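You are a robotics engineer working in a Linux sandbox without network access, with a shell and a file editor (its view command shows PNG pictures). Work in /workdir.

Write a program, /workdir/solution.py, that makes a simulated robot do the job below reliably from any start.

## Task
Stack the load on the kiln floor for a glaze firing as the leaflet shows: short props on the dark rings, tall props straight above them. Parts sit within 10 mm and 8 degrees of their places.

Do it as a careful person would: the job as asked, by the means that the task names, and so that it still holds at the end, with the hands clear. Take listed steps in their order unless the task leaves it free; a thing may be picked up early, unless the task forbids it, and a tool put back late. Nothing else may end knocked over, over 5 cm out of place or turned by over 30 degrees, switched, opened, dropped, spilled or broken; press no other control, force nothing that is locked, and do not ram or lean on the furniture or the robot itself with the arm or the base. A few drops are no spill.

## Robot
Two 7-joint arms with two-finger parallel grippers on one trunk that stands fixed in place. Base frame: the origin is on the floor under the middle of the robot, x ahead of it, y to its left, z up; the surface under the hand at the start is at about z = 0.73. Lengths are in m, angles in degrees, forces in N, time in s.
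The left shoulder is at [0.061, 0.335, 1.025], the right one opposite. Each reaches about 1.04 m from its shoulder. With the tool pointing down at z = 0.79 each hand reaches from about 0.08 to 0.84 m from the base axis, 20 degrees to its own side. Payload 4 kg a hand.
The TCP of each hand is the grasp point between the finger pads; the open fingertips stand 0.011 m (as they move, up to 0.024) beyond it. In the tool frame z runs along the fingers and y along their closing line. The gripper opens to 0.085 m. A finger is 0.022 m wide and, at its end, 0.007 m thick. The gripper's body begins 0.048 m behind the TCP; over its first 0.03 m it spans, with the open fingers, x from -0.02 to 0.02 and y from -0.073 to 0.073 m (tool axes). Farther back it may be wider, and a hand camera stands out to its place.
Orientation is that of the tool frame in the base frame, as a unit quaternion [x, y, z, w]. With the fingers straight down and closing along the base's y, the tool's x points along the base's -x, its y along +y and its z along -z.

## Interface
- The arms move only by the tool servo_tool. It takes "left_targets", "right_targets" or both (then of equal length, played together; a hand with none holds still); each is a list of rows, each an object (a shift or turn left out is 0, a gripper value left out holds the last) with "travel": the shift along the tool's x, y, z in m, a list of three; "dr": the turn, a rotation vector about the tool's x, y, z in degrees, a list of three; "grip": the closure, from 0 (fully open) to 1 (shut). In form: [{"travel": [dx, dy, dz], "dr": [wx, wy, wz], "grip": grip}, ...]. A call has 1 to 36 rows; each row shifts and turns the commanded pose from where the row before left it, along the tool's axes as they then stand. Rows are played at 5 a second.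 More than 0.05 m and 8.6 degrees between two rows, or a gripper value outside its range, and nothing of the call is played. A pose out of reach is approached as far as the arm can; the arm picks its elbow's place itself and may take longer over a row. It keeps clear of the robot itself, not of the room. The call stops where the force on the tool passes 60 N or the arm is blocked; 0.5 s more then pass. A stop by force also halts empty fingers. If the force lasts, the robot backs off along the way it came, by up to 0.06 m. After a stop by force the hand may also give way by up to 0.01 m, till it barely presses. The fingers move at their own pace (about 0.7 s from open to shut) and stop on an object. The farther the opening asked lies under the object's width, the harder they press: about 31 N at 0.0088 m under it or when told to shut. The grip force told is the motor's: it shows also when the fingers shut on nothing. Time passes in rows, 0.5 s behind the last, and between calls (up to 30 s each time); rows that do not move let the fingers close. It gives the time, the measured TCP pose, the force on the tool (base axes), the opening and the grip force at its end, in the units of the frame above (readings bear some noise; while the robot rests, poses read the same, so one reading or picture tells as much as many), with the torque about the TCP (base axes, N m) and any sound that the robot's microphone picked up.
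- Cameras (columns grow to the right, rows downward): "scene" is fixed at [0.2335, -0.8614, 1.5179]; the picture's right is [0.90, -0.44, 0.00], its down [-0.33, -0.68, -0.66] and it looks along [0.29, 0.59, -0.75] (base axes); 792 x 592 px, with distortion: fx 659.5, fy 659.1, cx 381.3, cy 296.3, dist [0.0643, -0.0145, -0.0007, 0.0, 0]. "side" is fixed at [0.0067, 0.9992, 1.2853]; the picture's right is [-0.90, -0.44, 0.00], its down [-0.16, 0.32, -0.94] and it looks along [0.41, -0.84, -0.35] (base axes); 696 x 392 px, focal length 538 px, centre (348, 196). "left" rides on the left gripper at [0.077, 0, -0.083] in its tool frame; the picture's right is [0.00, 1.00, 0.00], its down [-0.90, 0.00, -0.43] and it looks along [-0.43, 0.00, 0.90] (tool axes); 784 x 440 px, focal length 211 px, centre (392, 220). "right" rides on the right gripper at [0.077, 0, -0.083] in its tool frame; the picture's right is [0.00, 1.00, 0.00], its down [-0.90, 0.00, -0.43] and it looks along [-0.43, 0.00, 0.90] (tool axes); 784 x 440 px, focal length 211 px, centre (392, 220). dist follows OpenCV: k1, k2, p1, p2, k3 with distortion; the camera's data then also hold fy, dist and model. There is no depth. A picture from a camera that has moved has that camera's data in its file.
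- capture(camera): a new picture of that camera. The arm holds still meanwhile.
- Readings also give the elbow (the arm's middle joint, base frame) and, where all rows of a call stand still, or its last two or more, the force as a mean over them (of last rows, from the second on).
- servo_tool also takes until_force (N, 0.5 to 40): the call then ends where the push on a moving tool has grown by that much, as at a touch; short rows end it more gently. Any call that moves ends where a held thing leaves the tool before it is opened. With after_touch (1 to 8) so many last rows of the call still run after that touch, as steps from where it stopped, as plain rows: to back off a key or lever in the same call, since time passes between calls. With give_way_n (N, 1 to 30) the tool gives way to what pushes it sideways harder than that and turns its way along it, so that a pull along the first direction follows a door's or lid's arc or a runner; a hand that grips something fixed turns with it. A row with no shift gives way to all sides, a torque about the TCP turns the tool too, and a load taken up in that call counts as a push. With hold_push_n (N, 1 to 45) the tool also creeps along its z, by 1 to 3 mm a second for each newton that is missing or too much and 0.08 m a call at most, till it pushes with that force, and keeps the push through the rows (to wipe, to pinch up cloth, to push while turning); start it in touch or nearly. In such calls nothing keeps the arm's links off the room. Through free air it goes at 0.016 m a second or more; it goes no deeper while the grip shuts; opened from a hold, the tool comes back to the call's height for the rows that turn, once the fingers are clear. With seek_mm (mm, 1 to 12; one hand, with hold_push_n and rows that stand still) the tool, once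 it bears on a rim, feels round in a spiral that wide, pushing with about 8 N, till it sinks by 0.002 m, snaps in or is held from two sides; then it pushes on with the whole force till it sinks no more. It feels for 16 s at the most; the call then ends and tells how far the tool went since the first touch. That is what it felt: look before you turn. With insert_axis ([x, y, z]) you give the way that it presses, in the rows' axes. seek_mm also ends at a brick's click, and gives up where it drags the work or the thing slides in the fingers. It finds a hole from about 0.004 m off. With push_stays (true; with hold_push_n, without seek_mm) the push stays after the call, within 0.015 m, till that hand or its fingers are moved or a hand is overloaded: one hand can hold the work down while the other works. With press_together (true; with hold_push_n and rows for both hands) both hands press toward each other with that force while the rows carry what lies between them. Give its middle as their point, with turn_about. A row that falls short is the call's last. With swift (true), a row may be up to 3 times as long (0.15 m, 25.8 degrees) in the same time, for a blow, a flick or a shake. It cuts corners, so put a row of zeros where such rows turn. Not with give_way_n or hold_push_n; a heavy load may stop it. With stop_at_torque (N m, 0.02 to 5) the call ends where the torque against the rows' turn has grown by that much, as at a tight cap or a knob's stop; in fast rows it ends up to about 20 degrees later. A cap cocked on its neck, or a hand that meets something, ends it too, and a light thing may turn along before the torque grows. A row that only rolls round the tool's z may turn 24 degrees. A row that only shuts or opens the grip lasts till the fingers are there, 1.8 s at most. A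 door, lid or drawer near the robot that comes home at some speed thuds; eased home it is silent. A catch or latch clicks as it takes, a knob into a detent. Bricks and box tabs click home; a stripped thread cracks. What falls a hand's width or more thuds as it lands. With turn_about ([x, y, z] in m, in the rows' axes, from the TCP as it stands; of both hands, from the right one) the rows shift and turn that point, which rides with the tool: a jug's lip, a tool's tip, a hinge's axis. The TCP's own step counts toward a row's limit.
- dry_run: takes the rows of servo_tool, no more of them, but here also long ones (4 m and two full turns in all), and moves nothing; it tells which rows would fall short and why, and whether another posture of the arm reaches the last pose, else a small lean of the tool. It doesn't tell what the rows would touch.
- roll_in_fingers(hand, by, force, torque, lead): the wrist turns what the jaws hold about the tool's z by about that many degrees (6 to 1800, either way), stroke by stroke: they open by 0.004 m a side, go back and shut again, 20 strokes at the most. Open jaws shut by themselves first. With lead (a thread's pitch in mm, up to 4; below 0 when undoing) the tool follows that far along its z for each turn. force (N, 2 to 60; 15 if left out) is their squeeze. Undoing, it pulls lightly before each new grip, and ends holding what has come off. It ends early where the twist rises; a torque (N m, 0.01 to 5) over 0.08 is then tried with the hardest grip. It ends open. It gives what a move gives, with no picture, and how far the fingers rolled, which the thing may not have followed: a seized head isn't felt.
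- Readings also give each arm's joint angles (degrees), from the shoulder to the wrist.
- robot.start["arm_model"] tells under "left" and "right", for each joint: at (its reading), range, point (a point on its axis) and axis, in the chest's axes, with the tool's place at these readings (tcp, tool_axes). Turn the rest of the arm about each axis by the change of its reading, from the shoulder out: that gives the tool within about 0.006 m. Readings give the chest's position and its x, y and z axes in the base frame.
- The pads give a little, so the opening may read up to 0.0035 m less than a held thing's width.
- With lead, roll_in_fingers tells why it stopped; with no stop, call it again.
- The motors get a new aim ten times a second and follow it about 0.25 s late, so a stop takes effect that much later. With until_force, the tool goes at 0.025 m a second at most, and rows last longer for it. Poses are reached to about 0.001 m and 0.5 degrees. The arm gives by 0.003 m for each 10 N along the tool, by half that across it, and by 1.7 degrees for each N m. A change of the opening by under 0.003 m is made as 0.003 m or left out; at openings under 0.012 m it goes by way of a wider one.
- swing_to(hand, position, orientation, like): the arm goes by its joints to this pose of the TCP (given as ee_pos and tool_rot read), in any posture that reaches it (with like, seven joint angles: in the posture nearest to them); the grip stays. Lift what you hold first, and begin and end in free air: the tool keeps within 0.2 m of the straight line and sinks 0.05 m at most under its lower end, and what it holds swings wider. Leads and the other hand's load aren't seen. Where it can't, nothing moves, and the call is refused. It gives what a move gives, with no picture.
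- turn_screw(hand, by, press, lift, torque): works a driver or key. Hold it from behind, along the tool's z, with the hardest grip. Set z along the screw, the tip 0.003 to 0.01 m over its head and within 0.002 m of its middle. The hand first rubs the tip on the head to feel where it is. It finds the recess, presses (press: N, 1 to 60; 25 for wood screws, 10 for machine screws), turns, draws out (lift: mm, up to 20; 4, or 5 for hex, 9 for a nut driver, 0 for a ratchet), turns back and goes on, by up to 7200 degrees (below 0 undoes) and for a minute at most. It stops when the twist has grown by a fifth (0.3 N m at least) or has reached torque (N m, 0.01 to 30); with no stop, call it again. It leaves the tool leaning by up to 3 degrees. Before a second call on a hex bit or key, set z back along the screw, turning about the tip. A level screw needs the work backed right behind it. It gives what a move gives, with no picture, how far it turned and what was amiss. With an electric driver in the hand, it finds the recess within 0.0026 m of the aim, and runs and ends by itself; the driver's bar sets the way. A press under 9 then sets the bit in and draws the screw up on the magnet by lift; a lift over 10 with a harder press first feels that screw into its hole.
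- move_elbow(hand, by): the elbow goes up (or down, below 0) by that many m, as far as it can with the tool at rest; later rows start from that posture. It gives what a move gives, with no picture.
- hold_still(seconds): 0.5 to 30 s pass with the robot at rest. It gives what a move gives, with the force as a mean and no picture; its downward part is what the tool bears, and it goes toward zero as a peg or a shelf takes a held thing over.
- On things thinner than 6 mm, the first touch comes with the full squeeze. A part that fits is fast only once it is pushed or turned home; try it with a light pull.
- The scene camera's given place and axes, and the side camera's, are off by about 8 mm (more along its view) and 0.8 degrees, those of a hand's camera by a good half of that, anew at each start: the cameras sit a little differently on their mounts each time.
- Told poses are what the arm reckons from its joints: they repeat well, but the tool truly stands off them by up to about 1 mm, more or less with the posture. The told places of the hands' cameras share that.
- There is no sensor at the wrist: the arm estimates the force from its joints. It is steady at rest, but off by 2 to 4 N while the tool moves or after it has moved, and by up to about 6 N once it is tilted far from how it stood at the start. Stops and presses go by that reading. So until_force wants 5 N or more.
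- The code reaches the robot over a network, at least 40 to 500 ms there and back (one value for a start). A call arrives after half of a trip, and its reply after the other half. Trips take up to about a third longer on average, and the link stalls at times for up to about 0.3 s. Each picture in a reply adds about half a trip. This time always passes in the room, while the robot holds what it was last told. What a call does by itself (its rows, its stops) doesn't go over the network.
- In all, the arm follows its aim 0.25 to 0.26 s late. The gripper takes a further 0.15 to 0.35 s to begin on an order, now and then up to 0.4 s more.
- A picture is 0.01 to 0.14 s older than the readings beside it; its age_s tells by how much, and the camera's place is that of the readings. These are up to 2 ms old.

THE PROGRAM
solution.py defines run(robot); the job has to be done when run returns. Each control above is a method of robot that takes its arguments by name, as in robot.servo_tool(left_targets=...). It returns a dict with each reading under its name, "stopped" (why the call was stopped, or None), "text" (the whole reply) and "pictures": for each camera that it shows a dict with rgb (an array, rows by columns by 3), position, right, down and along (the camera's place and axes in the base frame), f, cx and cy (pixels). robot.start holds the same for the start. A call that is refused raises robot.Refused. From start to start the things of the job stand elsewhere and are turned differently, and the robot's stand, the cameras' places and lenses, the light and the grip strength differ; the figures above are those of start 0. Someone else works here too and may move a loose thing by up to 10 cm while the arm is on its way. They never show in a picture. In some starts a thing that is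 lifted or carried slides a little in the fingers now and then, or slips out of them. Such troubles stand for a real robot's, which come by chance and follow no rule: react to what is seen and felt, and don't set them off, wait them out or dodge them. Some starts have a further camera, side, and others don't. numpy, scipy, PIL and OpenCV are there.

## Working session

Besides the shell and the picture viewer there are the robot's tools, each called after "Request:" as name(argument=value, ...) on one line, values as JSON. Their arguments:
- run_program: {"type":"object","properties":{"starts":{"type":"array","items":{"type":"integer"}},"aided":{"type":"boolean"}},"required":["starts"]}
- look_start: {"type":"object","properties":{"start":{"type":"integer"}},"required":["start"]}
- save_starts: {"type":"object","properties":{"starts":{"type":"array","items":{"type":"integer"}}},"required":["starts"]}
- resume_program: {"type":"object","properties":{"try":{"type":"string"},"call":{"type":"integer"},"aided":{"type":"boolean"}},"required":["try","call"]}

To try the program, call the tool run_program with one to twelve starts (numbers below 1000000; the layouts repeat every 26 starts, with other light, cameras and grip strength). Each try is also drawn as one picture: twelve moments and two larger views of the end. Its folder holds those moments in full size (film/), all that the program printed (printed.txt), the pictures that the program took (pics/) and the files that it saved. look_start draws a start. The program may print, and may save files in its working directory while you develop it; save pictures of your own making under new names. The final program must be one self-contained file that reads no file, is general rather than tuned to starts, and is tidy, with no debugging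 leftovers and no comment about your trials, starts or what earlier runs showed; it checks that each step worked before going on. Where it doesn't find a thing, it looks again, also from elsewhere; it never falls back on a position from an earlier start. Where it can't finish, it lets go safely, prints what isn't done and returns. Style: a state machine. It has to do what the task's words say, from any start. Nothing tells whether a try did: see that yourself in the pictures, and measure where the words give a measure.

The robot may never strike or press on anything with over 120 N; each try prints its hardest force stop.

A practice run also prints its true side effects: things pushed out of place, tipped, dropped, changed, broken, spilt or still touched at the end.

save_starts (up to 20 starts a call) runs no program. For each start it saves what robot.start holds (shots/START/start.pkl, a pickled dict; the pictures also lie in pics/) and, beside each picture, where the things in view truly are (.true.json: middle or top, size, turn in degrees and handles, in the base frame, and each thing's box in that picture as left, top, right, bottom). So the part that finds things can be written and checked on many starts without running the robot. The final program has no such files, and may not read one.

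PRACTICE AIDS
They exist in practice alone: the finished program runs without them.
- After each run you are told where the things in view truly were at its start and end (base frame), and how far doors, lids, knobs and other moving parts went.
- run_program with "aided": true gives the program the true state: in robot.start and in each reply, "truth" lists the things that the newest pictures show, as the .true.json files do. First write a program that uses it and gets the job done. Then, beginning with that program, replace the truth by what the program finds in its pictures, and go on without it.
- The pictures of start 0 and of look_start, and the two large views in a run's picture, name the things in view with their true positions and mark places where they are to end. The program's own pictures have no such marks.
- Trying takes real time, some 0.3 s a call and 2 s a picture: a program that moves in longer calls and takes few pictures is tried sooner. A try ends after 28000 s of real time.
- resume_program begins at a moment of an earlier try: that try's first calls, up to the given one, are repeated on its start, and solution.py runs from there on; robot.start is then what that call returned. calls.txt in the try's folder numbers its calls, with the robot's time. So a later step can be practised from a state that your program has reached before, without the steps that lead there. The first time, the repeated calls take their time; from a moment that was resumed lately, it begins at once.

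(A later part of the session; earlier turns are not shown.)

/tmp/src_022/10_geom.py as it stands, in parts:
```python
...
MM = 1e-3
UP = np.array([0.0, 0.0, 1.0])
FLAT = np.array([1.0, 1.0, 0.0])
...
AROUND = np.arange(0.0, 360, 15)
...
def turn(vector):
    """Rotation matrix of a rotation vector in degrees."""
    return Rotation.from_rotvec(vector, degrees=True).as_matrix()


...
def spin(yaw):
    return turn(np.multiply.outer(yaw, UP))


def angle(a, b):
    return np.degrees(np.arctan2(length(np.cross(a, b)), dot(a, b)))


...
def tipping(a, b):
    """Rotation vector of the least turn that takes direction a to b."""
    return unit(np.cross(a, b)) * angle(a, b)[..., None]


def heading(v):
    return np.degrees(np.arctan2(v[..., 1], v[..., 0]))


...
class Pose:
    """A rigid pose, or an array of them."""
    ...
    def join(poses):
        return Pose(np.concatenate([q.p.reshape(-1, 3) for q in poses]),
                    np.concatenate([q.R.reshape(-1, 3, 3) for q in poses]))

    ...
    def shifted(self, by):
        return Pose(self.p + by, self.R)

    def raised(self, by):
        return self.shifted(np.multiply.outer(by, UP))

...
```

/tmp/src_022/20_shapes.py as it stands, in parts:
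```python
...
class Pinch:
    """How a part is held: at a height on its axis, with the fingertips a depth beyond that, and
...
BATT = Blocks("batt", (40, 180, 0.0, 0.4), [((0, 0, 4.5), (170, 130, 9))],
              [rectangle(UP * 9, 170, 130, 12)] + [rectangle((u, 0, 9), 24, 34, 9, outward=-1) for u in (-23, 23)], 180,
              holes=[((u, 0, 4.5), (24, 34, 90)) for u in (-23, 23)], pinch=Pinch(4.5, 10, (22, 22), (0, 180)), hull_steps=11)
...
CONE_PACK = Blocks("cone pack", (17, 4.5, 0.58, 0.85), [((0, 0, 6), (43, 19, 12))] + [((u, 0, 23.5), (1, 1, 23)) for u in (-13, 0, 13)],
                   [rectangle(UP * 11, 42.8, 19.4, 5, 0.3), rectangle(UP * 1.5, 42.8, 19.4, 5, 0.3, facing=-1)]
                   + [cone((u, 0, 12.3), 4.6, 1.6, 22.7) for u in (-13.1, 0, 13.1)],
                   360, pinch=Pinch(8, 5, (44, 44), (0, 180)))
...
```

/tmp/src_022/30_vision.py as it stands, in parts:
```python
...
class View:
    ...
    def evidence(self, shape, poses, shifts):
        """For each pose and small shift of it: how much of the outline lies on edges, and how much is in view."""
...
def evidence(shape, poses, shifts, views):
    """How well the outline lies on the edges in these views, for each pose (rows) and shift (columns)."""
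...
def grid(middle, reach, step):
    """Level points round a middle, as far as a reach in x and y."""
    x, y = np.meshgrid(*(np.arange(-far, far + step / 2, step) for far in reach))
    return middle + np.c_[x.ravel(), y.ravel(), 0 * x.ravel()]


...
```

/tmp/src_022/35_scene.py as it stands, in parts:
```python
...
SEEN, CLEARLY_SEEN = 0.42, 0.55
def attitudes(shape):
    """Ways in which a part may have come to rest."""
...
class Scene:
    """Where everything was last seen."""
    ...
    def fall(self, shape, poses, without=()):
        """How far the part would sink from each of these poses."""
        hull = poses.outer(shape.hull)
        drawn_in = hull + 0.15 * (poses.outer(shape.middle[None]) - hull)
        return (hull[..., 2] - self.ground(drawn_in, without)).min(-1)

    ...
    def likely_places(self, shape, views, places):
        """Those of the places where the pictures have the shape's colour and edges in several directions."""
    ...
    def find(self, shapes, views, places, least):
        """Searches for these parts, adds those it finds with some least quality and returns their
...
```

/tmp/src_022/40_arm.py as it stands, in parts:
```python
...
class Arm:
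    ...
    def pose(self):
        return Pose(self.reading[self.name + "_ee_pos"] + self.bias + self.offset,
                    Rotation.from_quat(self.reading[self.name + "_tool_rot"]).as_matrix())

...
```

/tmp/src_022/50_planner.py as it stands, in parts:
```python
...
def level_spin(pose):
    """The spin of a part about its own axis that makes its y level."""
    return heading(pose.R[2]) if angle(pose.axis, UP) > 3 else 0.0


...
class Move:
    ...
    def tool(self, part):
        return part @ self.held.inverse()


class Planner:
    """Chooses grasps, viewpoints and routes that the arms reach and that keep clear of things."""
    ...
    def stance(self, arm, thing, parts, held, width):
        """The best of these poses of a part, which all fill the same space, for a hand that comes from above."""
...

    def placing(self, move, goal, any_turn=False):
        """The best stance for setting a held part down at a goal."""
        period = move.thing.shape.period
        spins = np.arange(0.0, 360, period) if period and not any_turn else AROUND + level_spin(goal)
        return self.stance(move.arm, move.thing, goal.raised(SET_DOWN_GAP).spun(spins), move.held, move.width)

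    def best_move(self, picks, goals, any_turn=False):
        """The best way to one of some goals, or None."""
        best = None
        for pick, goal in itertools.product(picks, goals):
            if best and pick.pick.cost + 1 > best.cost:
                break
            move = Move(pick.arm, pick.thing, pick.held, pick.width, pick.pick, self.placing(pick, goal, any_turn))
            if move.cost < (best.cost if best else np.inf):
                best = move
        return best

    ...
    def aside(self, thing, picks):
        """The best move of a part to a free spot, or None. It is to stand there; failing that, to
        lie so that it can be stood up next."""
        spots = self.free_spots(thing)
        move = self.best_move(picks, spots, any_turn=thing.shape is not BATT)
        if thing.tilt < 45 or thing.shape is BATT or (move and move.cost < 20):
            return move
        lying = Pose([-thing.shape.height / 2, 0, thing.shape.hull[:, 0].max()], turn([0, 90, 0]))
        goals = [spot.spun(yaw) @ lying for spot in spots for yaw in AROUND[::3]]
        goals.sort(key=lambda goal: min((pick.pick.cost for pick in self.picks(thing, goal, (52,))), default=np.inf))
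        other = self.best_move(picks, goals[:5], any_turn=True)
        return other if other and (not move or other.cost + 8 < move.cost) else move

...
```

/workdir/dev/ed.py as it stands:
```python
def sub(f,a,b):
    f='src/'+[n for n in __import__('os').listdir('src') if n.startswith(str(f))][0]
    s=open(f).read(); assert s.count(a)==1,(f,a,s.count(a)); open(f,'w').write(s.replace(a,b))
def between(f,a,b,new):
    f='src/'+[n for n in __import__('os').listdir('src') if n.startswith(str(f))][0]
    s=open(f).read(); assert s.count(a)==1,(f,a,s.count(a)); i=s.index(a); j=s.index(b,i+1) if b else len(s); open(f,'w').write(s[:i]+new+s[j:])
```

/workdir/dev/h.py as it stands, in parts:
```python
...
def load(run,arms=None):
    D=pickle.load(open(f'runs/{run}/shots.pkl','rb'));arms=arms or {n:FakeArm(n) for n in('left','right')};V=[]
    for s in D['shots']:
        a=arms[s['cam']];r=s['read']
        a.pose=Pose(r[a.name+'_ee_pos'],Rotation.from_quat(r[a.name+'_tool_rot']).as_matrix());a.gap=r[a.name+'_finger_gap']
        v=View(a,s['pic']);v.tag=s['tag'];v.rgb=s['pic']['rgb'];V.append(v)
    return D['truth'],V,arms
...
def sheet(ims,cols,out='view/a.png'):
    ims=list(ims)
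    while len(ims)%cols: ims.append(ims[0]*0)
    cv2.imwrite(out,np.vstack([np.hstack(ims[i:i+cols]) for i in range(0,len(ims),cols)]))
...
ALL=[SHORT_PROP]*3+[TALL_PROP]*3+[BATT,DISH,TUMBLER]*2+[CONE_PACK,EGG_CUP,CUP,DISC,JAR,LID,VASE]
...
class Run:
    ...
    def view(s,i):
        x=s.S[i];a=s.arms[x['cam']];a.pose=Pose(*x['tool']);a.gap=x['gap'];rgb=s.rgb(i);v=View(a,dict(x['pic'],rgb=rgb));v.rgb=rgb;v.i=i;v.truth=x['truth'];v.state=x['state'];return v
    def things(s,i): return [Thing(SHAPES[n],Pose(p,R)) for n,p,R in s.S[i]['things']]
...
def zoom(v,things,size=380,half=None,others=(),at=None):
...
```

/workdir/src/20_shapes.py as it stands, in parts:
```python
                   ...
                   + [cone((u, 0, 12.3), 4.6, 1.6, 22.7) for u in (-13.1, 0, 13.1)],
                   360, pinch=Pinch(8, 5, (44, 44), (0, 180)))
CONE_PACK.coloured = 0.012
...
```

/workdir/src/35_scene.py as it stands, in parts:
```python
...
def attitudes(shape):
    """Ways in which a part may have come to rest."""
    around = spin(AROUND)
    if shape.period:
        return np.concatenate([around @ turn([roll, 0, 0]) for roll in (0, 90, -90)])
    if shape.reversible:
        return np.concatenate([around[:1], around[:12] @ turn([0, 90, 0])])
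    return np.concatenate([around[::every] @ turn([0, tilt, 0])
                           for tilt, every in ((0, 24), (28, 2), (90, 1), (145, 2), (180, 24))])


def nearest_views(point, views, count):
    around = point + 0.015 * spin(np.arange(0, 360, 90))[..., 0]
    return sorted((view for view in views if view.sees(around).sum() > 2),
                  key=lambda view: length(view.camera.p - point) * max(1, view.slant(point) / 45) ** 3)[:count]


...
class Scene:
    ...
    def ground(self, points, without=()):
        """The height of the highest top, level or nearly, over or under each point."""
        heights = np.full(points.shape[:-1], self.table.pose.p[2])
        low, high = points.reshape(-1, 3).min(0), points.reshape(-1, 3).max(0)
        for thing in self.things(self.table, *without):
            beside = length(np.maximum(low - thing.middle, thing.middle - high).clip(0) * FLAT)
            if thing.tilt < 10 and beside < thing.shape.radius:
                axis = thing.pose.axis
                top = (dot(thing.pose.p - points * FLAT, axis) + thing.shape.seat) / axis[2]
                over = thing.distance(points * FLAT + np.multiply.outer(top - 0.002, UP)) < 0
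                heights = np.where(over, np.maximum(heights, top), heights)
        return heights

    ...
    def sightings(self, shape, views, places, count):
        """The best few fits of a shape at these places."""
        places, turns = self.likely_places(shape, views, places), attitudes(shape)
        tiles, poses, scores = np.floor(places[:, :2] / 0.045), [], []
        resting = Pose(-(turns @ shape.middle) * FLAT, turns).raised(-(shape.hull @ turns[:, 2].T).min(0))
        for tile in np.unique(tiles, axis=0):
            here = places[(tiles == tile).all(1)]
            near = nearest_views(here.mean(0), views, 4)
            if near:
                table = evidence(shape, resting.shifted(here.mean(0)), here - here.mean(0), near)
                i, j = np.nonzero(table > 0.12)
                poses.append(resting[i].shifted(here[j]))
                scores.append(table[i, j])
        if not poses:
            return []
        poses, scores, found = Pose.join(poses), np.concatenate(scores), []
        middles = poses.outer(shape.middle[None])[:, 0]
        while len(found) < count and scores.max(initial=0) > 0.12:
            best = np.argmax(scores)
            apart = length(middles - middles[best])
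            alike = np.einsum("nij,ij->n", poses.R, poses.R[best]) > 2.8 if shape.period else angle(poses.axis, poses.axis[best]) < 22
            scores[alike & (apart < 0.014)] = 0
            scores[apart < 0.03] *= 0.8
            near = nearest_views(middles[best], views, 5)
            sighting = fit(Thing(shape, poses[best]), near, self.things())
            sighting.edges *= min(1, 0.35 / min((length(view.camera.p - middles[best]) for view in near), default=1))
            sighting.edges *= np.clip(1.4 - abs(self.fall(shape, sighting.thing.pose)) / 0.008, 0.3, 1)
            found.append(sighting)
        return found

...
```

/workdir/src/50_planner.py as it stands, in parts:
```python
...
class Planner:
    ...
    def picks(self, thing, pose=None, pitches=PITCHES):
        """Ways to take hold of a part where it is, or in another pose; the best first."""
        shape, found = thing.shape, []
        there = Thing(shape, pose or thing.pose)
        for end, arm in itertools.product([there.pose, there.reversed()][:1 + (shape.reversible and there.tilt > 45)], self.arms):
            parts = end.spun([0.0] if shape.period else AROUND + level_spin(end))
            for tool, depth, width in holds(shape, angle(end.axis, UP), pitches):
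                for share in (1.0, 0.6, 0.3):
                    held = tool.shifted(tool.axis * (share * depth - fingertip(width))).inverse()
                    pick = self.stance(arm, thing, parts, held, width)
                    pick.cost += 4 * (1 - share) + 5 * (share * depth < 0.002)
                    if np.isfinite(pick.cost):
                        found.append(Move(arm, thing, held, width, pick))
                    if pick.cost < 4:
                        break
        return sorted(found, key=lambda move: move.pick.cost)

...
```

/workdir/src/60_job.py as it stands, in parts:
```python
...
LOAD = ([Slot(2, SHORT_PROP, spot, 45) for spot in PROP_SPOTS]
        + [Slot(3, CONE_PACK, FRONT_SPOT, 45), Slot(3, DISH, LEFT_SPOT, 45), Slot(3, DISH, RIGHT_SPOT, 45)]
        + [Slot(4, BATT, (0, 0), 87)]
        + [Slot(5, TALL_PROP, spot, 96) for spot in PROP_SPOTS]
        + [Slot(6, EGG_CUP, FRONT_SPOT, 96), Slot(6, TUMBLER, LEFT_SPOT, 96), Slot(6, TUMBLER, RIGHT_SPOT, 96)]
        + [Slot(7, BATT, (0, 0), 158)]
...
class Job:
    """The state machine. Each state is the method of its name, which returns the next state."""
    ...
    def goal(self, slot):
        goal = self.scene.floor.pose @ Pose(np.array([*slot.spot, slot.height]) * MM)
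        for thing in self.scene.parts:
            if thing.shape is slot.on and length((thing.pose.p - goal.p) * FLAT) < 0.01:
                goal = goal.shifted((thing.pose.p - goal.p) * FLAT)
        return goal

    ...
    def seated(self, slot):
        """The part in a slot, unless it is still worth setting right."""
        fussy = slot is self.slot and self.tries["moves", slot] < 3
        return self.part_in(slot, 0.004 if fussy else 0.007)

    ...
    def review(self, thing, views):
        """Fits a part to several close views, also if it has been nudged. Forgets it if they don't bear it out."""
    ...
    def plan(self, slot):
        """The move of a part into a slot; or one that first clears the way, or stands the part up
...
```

View /workdir/view/a.png

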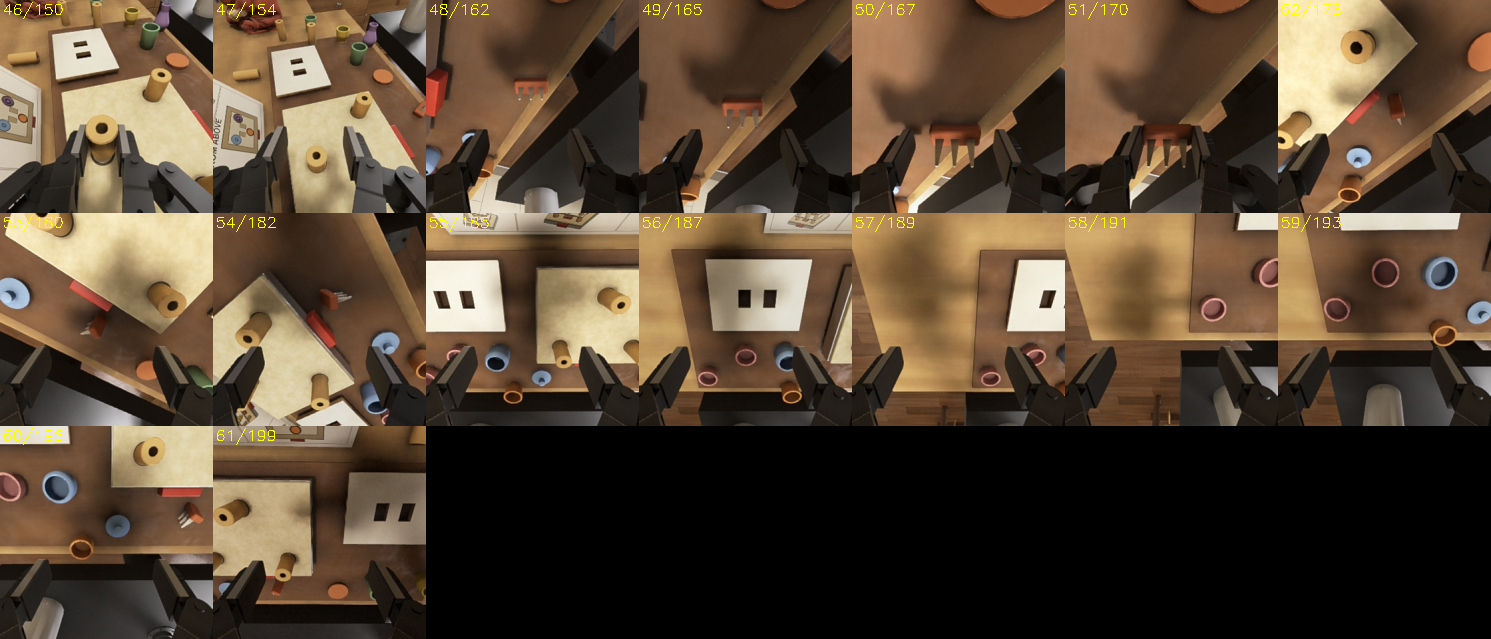

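```bash
cd /workdir; cat dev/h.py; ls dev; python3 - <<'E'
import pickle,cv2,glob,os,numpy as np
for s,i,n in ((65,54,'cone pack'),(69,51,'cone pack'),(71,-1,'little jar')):
    S=pickle.load(open('runs/024_start%d/shots.pkl'%s,'rb'))
    print([q for q in S[i]['truth'] if q['name']==n])
def pics(d):
    return sorted((f for f in glob.glob(d+'/pics/*.png') if not os.path.basename(f).startswith('000_')),key=lambda f:int(os.path.basename(f).split('_')[0]))
rows=[]
for s,idx in ((65,(52,53,54)),(69,(49,50,51)),(71,(-3,-2,-1))):
    fs=pics('runs/024_start%d'%s)
    rows.append(np.hstack([cv2.resize(cv2.imread(fs[i])[60:330,257:527],(430,430),interpolation=cv2.INTER_CUBIC) for i in idx]))
cv2.imwrite('view/a.png',np.vstack(rows))
E
```

```text
import pickle,glob,time,sys,os
for f in sorted(glob.glob('src/[1-5]*.py')): exec(compile(open(f).read(),f,'exec'))
class FakeArm:
    def __init__(s,name): s.name=name;s.mount=np.zeros(6);s.offset=np.zeros(3)
def load(run,arms=None):
    D=pickle.load(open(f'runs/{run}/shots.pkl','rb'));arms=arms or {n:FakeArm(n) for n in('left','right')};V=[]
    for s in D['shots']:
        a=arms[s['cam']];r=s['read']
        a.pose=Pose(r[a.name+'_ee_pos'],Rotation.from_quat(r[a.name+'_tool_rot']).as_matrix());a.gap=r[a.name+'_finger_gap']
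        v=View(a,s['pic']);v.tag=s['tag'];v.rgb=s['pic']['rgb'];V.append(v)
    return D['truth'],V,arms
RUNS=['008_start1','008_start3']+['012_start%d'%i for i in(2,4,6,8,9,11,13,15,16,20)]
def draw(v,things,z=2,others=()):
    im=cv2.resize(np.uint8(np.clip(v.rgb if hasattr(v,'rgb') else v.image,0,255))[:,:,::-1],None,fx=z,fy=z,interpolation=cv2.INTER_CUBIC).copy()
    for t in things:
        p,_,w,_=v.outline(t,[o for o in others if o is not t])
        if len(p):
          for q,ww in zip(v.project(t.pose.outer(p))[0],w): cv2.circle(im,tuple(np.int32((q+.5)*z)),1 if z>2 else 0,(0,255,0) if ww>.6 else (255,255,0),-1)
    return im
def crop(v,t,half=45,z=4,others=()):
    im=np.pad(draw(v,[t],z,others),((half*z,)*2,(half*z,)*2,(0,0)));u=np.int32(np.clip(v.project(t.middle[None])[0][0],0,[783,439])*z)
    return im[u[1]:u[1]+2*half*z,u[0]:u[0]+2*half*z].copy()
def sheet(ims,cols,out='view/a.png'):
    ims=list(ims)
    while len(ims)%cols: ims.append(ims[0]*0)
    cv2.imwrite(out,np.vstack([np.hstack(ims[i:i+cols]) for i in range(0,len(ims),cols)]))
def truefloor(T):
    F=[t for t in T if 'floor' in t['name']][0];c=np.array(F['centre'])-spin(F['yaw'])@[0,-.007,0];c[2]=.739
    return c,F['yaw']
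def loadcal(run):
    T,V,arms=load(run);c,yaw=truefloor(T);fl=Thing(FLOOR,Pose(c,spin(yaw)))
    for a in arms.values(): calibrate(fl,[v for v in V if v.tag in('cal',) and v.arm is a])
    T,V,arms=load(run,arms)
    for v in V: v.mount()
    for v in V: v.mount()
    return T,V,fl
def ortho(V,z,x0,x1,y0,y1,k=1000):
    X,Y=np.meshgrid(np.arange(x1,x0,-1/k),np.arange(y1,y0,-1/k),indexing='ij');P=np.stack([X,Y,0*X+z],-1)
    A=np.array([np.where(v.sees(P)[...,None],sample(v.rgb,v.project(P)[0]),np.nan) for v in V])
    import warnings;warnings.simplefilter('ignore')
    return np.uint8(np.nan_to_num(np.nanmedian(A,0)))[:,:,::-1].copy()
ALL=[SHORT_PROP]*3+[TALL_PROP]*3+[BATT,DISH,TUMBLER]*2+[CONE_PACK,EGG_CUP,CUP,DISC,JAR,LID,VASE]
NAME={'short kiln prop':SHORT_PROP,'tall kiln prop':TALL_PROP,'vented kiln batt':BATT,'salt dish':DISH,'small tumbler':TUMBLER,'cone pack':CONE_PACK,'egg cup':EGG_CUP,'little jar':JAR}
def dump(sc,run): pickle.dump(dict(fixed=[(t.shape.name,t.pose.p,t.pose.R) for t in sc.fixed],parts=[(t.shape.name,t.pose.p,t.pose.R) for t in sc.parts],clutter=sc.clutter),open(f'dev/sc_{run}.pkl','wb'))
def undump(run):
    D=pickle.load(open(f'dev/sc_{run}.pkl','rb'));S={s.name:s for s in ALL+[TABLE,BOARD,FLOOR,LEAFLET,BATTENS]}
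    F=[Thing(S[n],Pose(p,R)) for n,p,R in D['fixed']];sc=Scene(F[1]);sc.fixed=F;sc.table=F[0];sc.board=F[2];sc.parts=[Thing(S[n],Pose(p,R)) for n,p,R in D['parts']];sc.clutter=D['clutter'];return sc
SHAPES={s.name:s for s in ALL+[TABLE,BOARD,FLOOR,LEAFLET,BATTENS]}
class Run:
    def __init__(s,run):
        s.dir=sorted(glob.glob(f'runs/{run}*'),key=len)[0];s.S=pickle.load(open(s.dir+'/shots.pkl','rb'));s.files=sorted(f for f in glob.glob(s.dir+'/pics/*.png') if not os.path.basename(f).startswith('000_'));s.arms={n:FakeArm(n) for n in('left','right')}
        for x in s.S: s.arms[x['cam']].mount=x['mount'];s.arms[x['cam']].offset=x.get('offset',np.zeros(3))
    def rgb(s,i): return cv2.imread(s.files[i])[:,:,::-1].copy()
    def view(s,i):
        x=s.S[i];a=s.arms[x['cam']];a.pose=Pose(*x['tool']);a.gap=x['gap'];rgb=s.rgb(i);v=View(a,dict(x['pic'],rgb=rgb));v.rgb=rgb;v.i=i;v.truth=x['truth'];v.state=x['state'];return v
    def things(s,i): return [Thing(SHAPES[n],Pose(p,R)) for n,p,R in s.S[i]['things']]
def truething(q):
    sh=NAME[q['name']];return Thing(sh,Pose(np.array(q['centre'])-UP*(sh.height/2 if sh is not CONE_PACK else .017),spin(float(q['yaw']))))
def zoom(v,things,size=380,half=None,others=(),at=None):
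    c=things[0].middle if at is None else at;h=half or max(20,int(211*(things[0].shape.radius+.012)/length(v.camera.p-c)));u=np.int32(np.clip(v.project(c[None])[0][0],0,[783,439]));k=size/(2*h)
    im=np.pad(v.rgb,((h,h),(h,h),(0,0)))[u[1]:u[1]+2*h,u[0]:u[0]+2*h,::-1];im=cv2.resize(np.uint8(255*(im/255)**.7),(size,size),interpolation=cv2.INTER_CUBIC)
    for t in things:
        p,_,w,_=v.outline(t,[o for o in others if o is not t])
        if len(p):
            for q,ww in zip(v.project(t.pose.outer(p))[0],w): cv2.circle(im,tuple(np.int32((q+.5-u+h)*k)),1,(0,255,0) if ww>.6 else (255,255,0),-1)
    cv2.putText(im,str(getattr(v,'i',''))+' '+getattr(v,'state',''),(2,14),0,.5,(0,255,255));return im
a1.py
a2.py
a3.py
a4.py
b1.py
c0.py
c1.py
c2.py
c3.py
c4.py
cal_008_start1.pkl
cal_008_start3.pkl
cal_012_start11.pkl
cal_012_start13.pkl
cal_012_start15.pkl
cal_012_start16.pkl
cal_012_start2.pkl
cal_012_start20.pkl
cal_012_start4.pkl
cal_012_start6.pkl
cal_012_start8.pkl
cal_012_start9.pkl
collect.py
cone.py
dbg.py
ed.py
fuse.py
fuse2.py
g1.py
grid.py
h.py
ik0.py
k1.py
leaf.py
lg.sh
lib0.py
lib1.py
m1.py
mont.py
p1.py
p2.py
p3.py
prof.py
rect.py
sc_008_start1.pkl
sc_008_start3.pkl
sc_012_start11.pkl
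sc_012_start13.pkl
sc_012_start15.pkl
sc_012_start16.pkl
sc_012_start2.pkl
sc_012_start20.pkl
sc_012_start4.pkl
sc_012_start6.pkl
sc_012_start8.pkl
sc_012_start9.pkl
seq.py
show.py
sum.sh
t1.py
t10.py
t11.py
t12.py
t13.py
t14.py
t15.py
t16.py
t2.py
t3.py
t4.py
t5.py
t6.py
t7.py
t8.py
t9.py
top.py
tr.py
v0.py
x0.npy
x3.npy
x_007_start0.npy
x_008_start1.npy
x_008_start3.npy
z.py
[{'name': 'cone pack', 'centre': [0.328, 0.022, 0.758], 'size': [0.044, 0.02, 0.035], 'yaw': -29.0, 'tilt': 109, 'foot_top_z': [0.732, 0.785]}]
[{'name': 'cone pack', 'centre': [0.3, 0.173, 0.756], 'size': [0.044, 0.02, 0.035], 'yaw': 142.0, 'tilt': 0, 'foot_top_z': [0.739, 0.774]}]
[{'name': 'little jar', 'centre': [0.709, 0.123, 0.76], 'size': [0.048, 0.048, 0.042], 'yaw': 71.0, 'tilt': 120, 'foot_top_z': [0.721, 0.799]}]
```

View /workdir/view/a.png

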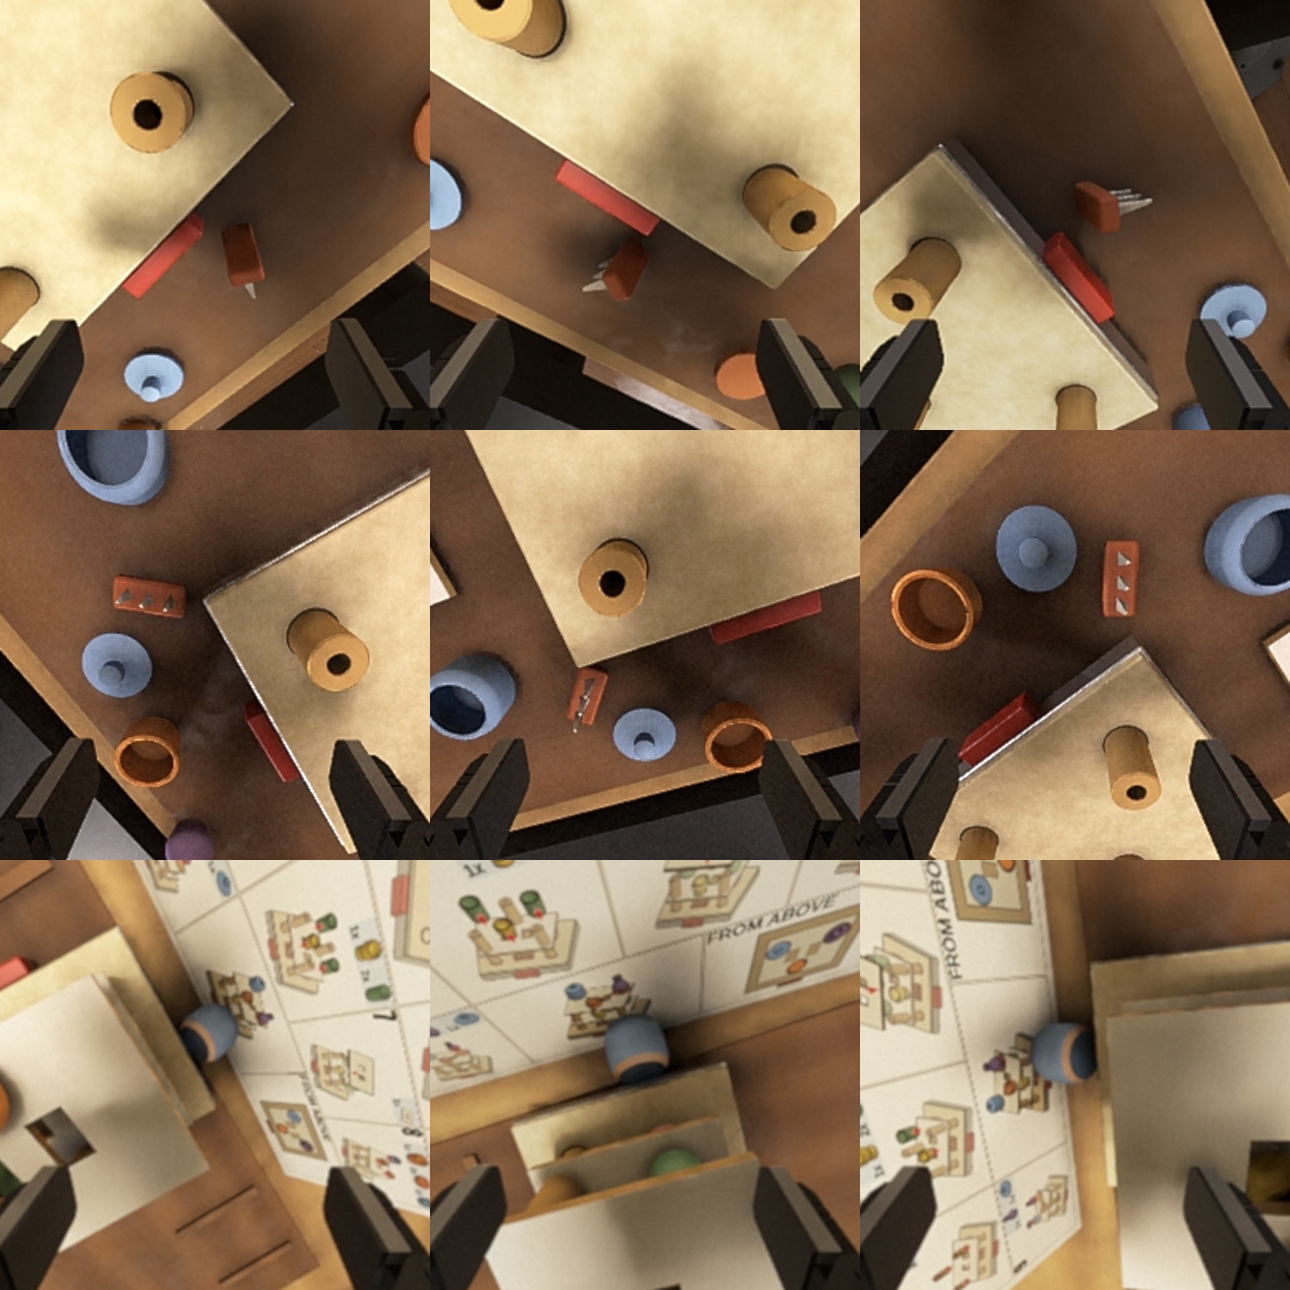

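```bash
cd /workdir; grep -l "Planner(" dev/*.py; cat dev/t12.py | head -30; ls shots | head -30 | tr '\n' ' '
```

```text
dev/p1.py
dev/p2.py
exec(open('dev/h.py').read())
import collections
out=[]
for run in sys.argv[1:]:
    R=Run(run);i=0
    while i<len(R.S)-3:
        if [s['state'] for s in R.S[i:i+3]]==['inspect']*3 and len({len(s['things']) for s in R.S[i:i+3]})==1:
            V=[R.view(j) for j in range(i,i+3)];T=R.things(min(i+3,len(R.S)-1));c=np.mean([v.tool.p+.11*v.tool.axis for v in V],0)
            for t in T:
                if t.shape in ALL and length((t.middle-c)*FLAT)<.11:
                    s=fit(t,V,[o for o in T if o is not t])
                    if s.shown>1.2 and s.quality>.35:
                        tr=[length(s.thing.middle-q['centre']) for v in V for q in v.truth if NAME.get(q['name']) is t.shape]
                        out.append((t.shape.name,t.tilt>45,s.quality,WORST[-1],s.edges,min(tr,default=9 if t.shape in NAME.values() else 0),run,i))
            i+=3
        else: i+=1
good=[o for o in out if o[5]<.008]
for k in sorted({o[:2] for o in good}):
    g=np.array([o[2:5] for o in good if o[:2]==k]);print(k,len(g),'worst',np.percentile(g[:,1],[0,10,50]).round(2),'ratio',np.percentile(g[:,1]/g[:,2],[0,10,50]).round(2))
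for o in out:
    if o[5]>=.008: print(o[0],o[1],np.round(o[2:6],2),o[6:])
0 1 10 11 112 12 13 14 15 16 17 18 19 2 20 21 22 23 24 25 26 27 28 29 3 30 31 32 33 34 
```

```bash
cd /workdir; python3 - <<'E'
exec(open('dev/ed.py').read())
sub(20,'360, pinch=Pinch(8, 5, (44, 44), (0, 180)))','360, pinch=Pinch(10, 7, (44, 44, 20, 20), (0, 180, 90, 270)))')
sub(35,'return np.concatenate([around @ turn([roll, 0, 0]) for roll in (0, 90, -90)])','return np.concatenate([around] + [around @ turn(100 * side) for side in spin([0, 90, 180, 270])[..., 0]])')
sub(50,'for share in (1.0, 0.6, 0.3):','for share in (1.0, 0.6, 0.3, 0.0):')
sub(50,'pick.cost += 4 * (1 - share) + 5 * (share * depth < 0.002)','pick.cost += 4 * (1 - share) + 5 * (share * depth < 0.002) + 2 * (width < shape.pinch.widths[0] * MM)')
E
cat >> dev/h.py <<'E'
def job(R,i=-1,things=None):
    exec(compile(open('src/60_job.py').read(),'60','exec'),globals())
    class Rb: start=pickle.load(open('shots/0/start.pkl','rb'));Refused=KeyError
    J=Job(Rb());T=things or R.things(i);F=[t for t in T if t.shape not in ALL];sc=Scene(F[1]);sc.fixed=F;sc.table=F[0];sc.board=F[2];sc.parts=[t for t in T if t.shape in ALL];sc.clutter=np.float64(R.S[i]['clutter'])
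    J.scene=sc;J.planner=Planner(sc,J.arms);return J
def say(J,m):
    if not m: return 'None'
    a,b=m.tool(m.pick.part),m.tool(m.place.part)
    return '%s %s tilt %.0f %s -> %s tilt %.0f cost %.1f+%.1f lean %.0f/%.0f width %.0f'%(m.thing.shape.name,(m.thing.middle*1e3).round(),m.thing.tilt,m.arm.name,(m.place.part.p*1e3).round(),angle(m.place.part.axis,UP),m.pick.cost,m.place.cost,angle(a.axis,-UP),angle(b.axis,-UP),m.width*1e3)
def nextplan(J):
    J.slot=next(s for s in LOAD if not J.seated(s));t=time.process_time()
    try: m=J.plan(J.slot);return say(J,m)+' %.0fs'%(time.process_time()-t)
    except Stuck as e: return str(e)
E
cat > dev/t17.py <<'E'
exec(open('dev/h.py').read())
R=Run('024_start65');J=job(R,55);V=[R.view(i) for i in (52,53,54)]
t=time.process_time();f=J.scene.find([CONE_PACK],V,grid(np.array([.36,.022,.76]),(.15,.15),.003),SEEN);print([(s.quality,s.thing.middle,s.thing.tilt) for s in f],time.process_time()-t)
if f:
    J.review(f[0].thing,V);print(f[0].thing.middle,f[0].thing.tilt);sheet([zoom(v,[f[0].thing]) for v in V],3);print(nextplan(J))
    c=f[0].thing
    for tip in ([90,0,0],[109,0,0],[-109,0,0],[0,90,0],[0,109,0]):
        out=[]
        for yaw in range(0,360,60):
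            Rm=spin(yaw)@turn(tip);c.pose=Pose([.3,-.02,.739],Rm);c.pose=c.pose.raised(-J.scene.fall(CONE_PACK,c.pose,[c]));out.append(nextplan(J)[38:])
        print(tip);print('\n'.join(out))
R=Run('024_start69');J=job(R,52);print(nextplan(J))
E
python3 dev/t17.py
```

```text
[(np.float64(0.7782465707868126), array([0.32696629, 0.02085642, 0.75744697]), np.float64(108.57526778506266))] 0.327101396
[0.32696634 0.02085343 0.75742487] 108.6016967385477
cone pack [327.  21. 757.] tilt 109 right -> [295. 302. 741.] tilt 0 cost 8.3+8.8 lean 49/60 width 20 2s
[90, 0, 0]
t -> [295. -13. 741.] tilt 0 cost 6.3+8.4 lean 30/60 width 44 2s
t -> [295. -13. 741.] tilt 0 cost 10.1+8.4 lean 30/60 width 44 2s
ht -> [322.  65. 762.] tilt 90 cost 2.4+1.1 lean 0/0 width 44 6s
ht -> [295. -13. 741.] tilt 0 cost 6.7+8.9 lean 30/60 width 44 2s
ht -> [295. -13. 741.] tilt 0 cost 7.7+6.3 lean 38/52 width 44 2s
t -> [295. -13. 741.] tilt 0 cost 7.6+6.0 lean 38/52 width 44 2s
[109, 0, 0]
ft -> [307.  -0. 762.] tilt 90 cost 4.0+1.3 lean 19/0 width 44 6s
ght -> [322.  65. 762.] tilt 90 cost 4.1+1.1 lean 19/0 width 44 6s
ght -> [322.  65. 762.] tilt 90 cost 4.0+1.1 lean 19/0 width 44 5s
ght -> [322.  65. 762.] tilt 90 cost 4.0+1.1 lean 19/0 width 44 6s
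ght -> [322.  65. 762.] tilt 90 cost 4.4+1.1 lean 19/0 width 44 6s
ght -> [282.  -0. 762.] tilt 90 cost 3.1+2.3 lean 11/30 width 44 6s
[-109, 0, 0]
ght -> [322.  65. 762.] tilt 90 cost 4.0+1.1 lean 19/0 width 44 6s
ght -> [322.  65. 762.] tilt 90 cost 4.4+1.1 lean 19/0 width 44 6s
ght -> [282.  -0. 762.] tilt 90 cost 3.1+2.3 lean 11/30 width 44 6s
ft -> [307.  -0. 762.] tilt 90 cost 4.0+1.3 lean 19/0 width 44 6s
ght -> [322.  65. 762.] tilt 90 cost 4.1+1.1 lean 19/0 width 44 6s
ght -> [322.  65. 762.] tilt 90 cost 4.0+1.1 lean 19/0 width 44 6s
[0, 90, 0]
ht -> [322.  65. 762.] tilt 90 cost 3.4+1.1 lean 0/0 width 20 6s
t -> [295. -13. 741.] tilt 0 cost 7.8+8.4 lean 30/60 width 20 2s
ht -> [428.  49. 786.] tilt 0 cost 9.8+3.1 lean 62/28 width 20 1s
t -> [428.  49. 786.] tilt 0 cost 8.7+4.6 lean 52/38 width 20 1s
t -> [428.  49. 786.] tilt 0 cost 9.7+2.8 lean 62/28 width 20 1s
ht -> [295. -13. 741.] tilt 0 cost 9.4+6.3 lean 38/52 width 20 2s
[0, 109, 0]
ft -> [307. -25. 762.] tilt 90 cost 4.3+1.3 lean 19/0 width 20 5s
ght -> [322.  65. 762.] tilt 90 cost 3.8+1.1 lean 19/0 width 20 6s
ght -> [295. 302. 741.] tilt 0 cost 8.5+8.8 lean 49/60 width 20 2s
ft -> [295. -13. 741.] tilt 0 cost 8.9+8.4 lean 49/60 width 20 2s
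ft -> [295. -13. 741.] tilt 0 cost 8.7+8.4 lean 49/60 width 20 2s
ft -> [307.  -0. 762.] tilt 90 cost 3.8+1.3 lean 19/0 width 20 6s
cone pack [298. 172. 757.] tilt 0 right -> [378.  51. 786.] tilt 0 cost 14.7+1.0 lean 0/0 width 20 3s
```

```bash
cd /workdir; python3 - <<'E'
exec(open('dev/ed.py').read())
between(50,'    def placing(self, move, goal, any_turn=False):','        return self.stance(move.arm','''    def placing(self, move, goal, step=0):
        """The best stance for setting a held part down at a goal, or spun from it by some steps of an angle."""
        period = move.thing.shape.period
        spins = np.arange(0.0, 360, step or period) if period else AROUND + level_spin(goal)
''')
sub(50,'def best_move(self, picks, goals, any_turn=False):','def best_move(self, picks, goals, step=0):')
sub(50,'self.placing(pick, goal, any_turn))','self.placing(pick, goal, step))')
sub(50,'move = self.best_move(picks, spots, any_turn=thing.shape is not BATT)','move = self.best_move(picks, spots, 180 if thing.shape is BATT else 15)')
sub(50,'lying = Pose([-thing.shape.height / 2, 0, thing.shape.hull[:, 0].max()], turn([0, 90, 0]))','lying = Pose([0, thing.shape.height / 2, thing.shape.hull[:, 1].max()], turn([90, 0, 0]))')
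sub(50,'other = self.best_move(picks, goals[:5], any_turn=True)','other = self.best_move(picks, goals[:5], 180)')
E
grep -n -A6 "def placing" src/50_planner.py; python3 dev/t17.py | cut -c1-100
```

```text
138:    def placing(self, move, goal, step=0):
139-        """The best stance for setting a held part down at a goal, or spun from it by some steps of an angle."""
140-        period = move.thing.shape.period
141-        spins = np.arange(0.0, 360, step or period) if period else AROUND + level_spin(goal)
142-        return self.stance(move.arm, move.thing, goal.raised(SET_DOWN_GAP).spun(spins), move.held, move.width)
143-
144-    def best_move(self, picks, goals, step=0):
[(np.float64(0.7782465707868126), array([0.32696629, 0.02085642, 0.75744697]), np.float64(108.575267
[0.32696634 0.02085343 0.75742487] 108.6016967385477
cone pack [327.  21. 757.] tilt 109 right -> [295. 302. 741.] tilt 0 cost 8.3+8.8 lean 49/60 width 2
[90, 0, 0]
t -> [295. -13. 741.] tilt 0 cost 6.3+8.4 lean 30/60 width 44 2s
t -> [295. -13. 741.] tilt 0 cost 10.1+8.4 lean 30/60 width 44 2s
t -> [307. -25. 750.] tilt 90 cost 2.2+1.5 lean 0/0 width 44 6s
ht -> [295. -13. 741.] tilt 0 cost 6.7+8.9 lean 30/60 width 44 2s
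ht -> [295. -13. 741.] tilt 0 cost 7.7+6.3 lean 38/52 width 44 2s
t -> [295. -13. 741.] tilt 0 cost 7.6+6.0 lean 38/52 width 44 2s
[109, 0, 0]
ft -> [307.  -0. 750.] tilt 90 cost 4.0+1.4 lean 19/0 width 44 6s
ft -> [307.  -0. 750.] tilt 90 cost 4.0+1.4 lean 19/0 width 44 6s
ght -> [322.  65. 750.] tilt 90 cost 4.0+1.3 lean 19/0 width 44 5s
ght -> [322.  65. 750.] tilt 90 cost 4.0+1.3 lean 19/0 width 44 6s
ght -> [322.  65. 750.] tilt 90 cost 4.4+1.3 lean 19/0 width 44 6s
ft -> [307. -25. 750.] tilt 90 cost 4.2+1.4 lean 19/0 width 44 6s
[-109, 0, 0]
ght -> [322.  65. 750.] tilt 90 cost 4.0+1.3 lean 19/0 width 44 5s
ght -> [322.  65. 750.] tilt 90 cost 4.4+1.3 lean 19/0 width 44 6s
ft -> [307. -25. 750.] tilt 90 cost 4.2+1.4 lean 19/0 width 44 5s
ft -> [307.  -0. 750.] tilt 90 cost 4.0+1.4 lean 19/0 width 44 5s
ft -> [307.  -0. 750.] tilt 90 cost 4.0+1.4 lean 19/0 width 44 5s
ght -> [322.  65. 750.] tilt 90 cost 4.0+1.3 lean 19/0 width 44 5s
[0, 90, 0]
lace
t -> [295. -13. 741.] tilt 0 cost 7.8+8.4 lean 30/60 width 20 2s
ht -> [428.  49. 786.] tilt 0 cost 9.8+3.1 lean 62/28 width 20 1s
t -> [428.  49. 786.] tilt 0 cost 8.7+4.6 lean 52/38 width 20 2s
t -> [428.  49. 786.] tilt 0 cost 9.7+2.8 lean 62/28 width 20 1s
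ht -> [295. -13. 741.] tilt 0 cost 9.4+6.3 lean 38/52 width 20 3s
[0, 109, 0]
lace
lace
ght -> [295. 302. 741.] tilt 0 cost 8.5+8.8 lean 49/60 width 20 2s
ft -> [295. -13. 741.] tilt 0 cost 8.9+8.4 lean 49/60 width 20 2s
ft -> [295. -13. 741.] tilt 0 cost 8.7+8.4 lean 49/60 width 20 2s
ght -> [295. 302. 741.] tilt 0 cost 19.3+8.8 lean 49/60 width 20 5s
cone pack [298. 172. 757.] tilt 0 right -> [378.  51. 786.] tilt 0 cost 14.7+1.0 lean 0/0 width 20 2
```

```bash
cd /workdir; python3 - <<'E'
exec(open('dev/ed.py').read())
between(50,'    def placing(self, move, goal, step=0):','        return self.stance(move.arm','''    def placing(self, move, goal, any_turn=False):
        """The best stance for setting a held part down at a goal."""
        period = move.thing.shape.period
        spins = np.arange(0.0, 360, period) if period and not any_turn else AROUND + level_spin(goal)
''')
sub(50,'def best_move(self, picks, goals, step=0):','def best_move(self, picks, goals, any_turn=False):')
sub(50,'self.placing(pick, goal, step))','self.placing(pick, goal, any_turn))')
sub(50,'move = self.best_move(picks, spots, 180 if thing.shape is BATT else 15)','move = self.best_move(picks, spots, any_turn=thing.shape is not BATT)')
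sub(50,'lying = Pose([0, thing.shape.height / 2, thing.shape.hull[:, 1].max()], turn([90, 0, 0]))','''axis = thing.pose.axis
        lying = resting(thing.shape, turn(tipping(axis, spin(heading(axis))[:, 0])) @ thing.pose.R)''')
sub(50,'other = self.best_move(picks, goals[:5], 180)','other = self.best_move(picks, goals[:5])')
sub(35,'''def nearest_views(''','''def resting(shape, turns):
    """Poses of a shape, so turned, that rest on the ground with their middles over the origin."""
    return Pose(-(turns @ shape.middle) * FLAT, turns).raised(-(turns[..., 2, :] @ shape.hull.T).min(-1))


def nearest_views(''')
sub(35,'''        places, turns = self.likely_places(shape, views, places), attitudes(shape)
        tiles, poses, scores = np.floor(places[:, :2] / 0.045), [], []
        resting = Pose(-(turns @ shape.middle) * FLAT, turns).raised(-(shape.hull @ turns[:, 2].T).min(0))
''','''        places, rests = self.likely_places(shape, views, places), resting(shape, attitudes(shape))
        tiles, poses, scores = np.floor(places[:, :2] / 0.045), [], []
''')
sub(35,'evidence(shape, resting.shifted(','evidence(shape, rests.shifted(')
sub(35,'poses.append(resting[i]','poses.append(rests[i]')
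E
python3 dev/t17.py | cut -c1-100 | tail -16; cat dev/t4.py
```

```text
ft -> [311. -17. 750.] tilt 90 cost 4.1+1.4 lean 19/0 width 44 5s
[0, 90, 0]
ht -> [322.  65. 762.] tilt 90 cost 3.4+1.1 lean 0/0 width 20 6s
t -> [295. -13. 741.] tilt 0 cost 7.8+8.4 lean 30/60 width 20 2s
ht -> [428.  49. 786.] tilt 0 cost 9.8+3.1 lean 62/28 width 20 1s
t -> [428.  49. 786.] tilt 0 cost 8.7+4.6 lean 52/38 width 20 2s
t -> [428.  49. 786.] tilt 0 cost 9.7+2.8 lean 62/28 width 20 1s
ht -> [295. -13. 741.] tilt 0 cost 9.4+6.3 lean 38/52 width 20 3s
[0, 109, 0]
ft -> [307. -25. 762.] tilt 90 cost 4.3+1.3 lean 19/0 width 20 6s
ght -> [325.  68. 762.] tilt 90 cost 3.8+1.1 lean 19/0 width 20 6s
ght -> [295. 302. 741.] tilt 0 cost 8.5+8.8 lean 49/60 width 20 2s
ft -> [295. -13. 741.] tilt 0 cost 8.9+8.4 lean 49/60 width 20 2s
ft -> [295. -13. 741.] tilt 0 cost 8.7+8.4 lean 49/60 width 20 2s
ft -> [310.  -4. 762.] tilt 90 cost 3.8+1.3 lean 19/0 width 20 6s
cone pack [298. 172. 757.] tilt 0 right -> [378.  51. 786.] tilt 0 cost 14.7+1.0 lean 0/0 width 20 3
exec(open('dev/h.py').read())
def job(run):
    T,V,fl=loadcal(run);S=[v for v in V if v.tag in('sur','first','cal')];t0=time.time()
    sc=Scene(fl);ok=sc.find_fixtures([v for v in S if v.tag!='cal']);t1=time.time()
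    got=sc.find(ALL,S,grid(sc.board.pose.p+[.04,0,0],(.26,.62),.003),SEEN);t2=time.time();rest=list((Counter(ALL)-Counter(t.shape for t in sc.parts)).elements())
    for s in got: s.thing.sighting=s
    out=f'{run} {ok} clutter {len(sc.clutter)} t {t1-t0:.0f} {t2-t1:.0f} missing {[s.name for s in rest]} minq '+' '.join(f'{t.shape.name}:{t.sighting.edges:.2f}/{t.sighting.colour:.2f}' for t in sorted(sc.parts,key=lambda t:t.sighting.quality)[:3])
    for t in T:
        if t['name'] in NAME:
            c=[p for p in sc.parts if p.shape is NAME[t['name']]]
            if not c: continue
            p=min(c,key=lambda p:length(p.middle-t['centre']));e=(p.middle-t['centre'])*1000
            de=wrap(heading(p.pose.R[:,0])-t['yaw'],p.shape.period) if p.shape.period else 0
            if length(e)>4.5 or abs(wrap(p.tilt-t['tilt'],180))>4 or abs(de)>3: out+=f"\n    {t['name']} {t['centre']} err {e.round(1)} tilt {p.tilt:.0f}/{t['tilt']} yaw {de:.0f} q {p.sighting.edges:.2f}/{p.sighting.colour:.2f}"
    dump(sc,run);return out
if __name__=='__main__':
    cv2.setNumThreads(1)
    import multiprocessing as mp
    with mp.get_context('fork').Pool(2) as P:
        for o in P.imap(job,[r for r in RUNS if len(sys.argv)<2 or r.split('start')[1] in sys.argv[1:]]): print(o,flush=True)
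```

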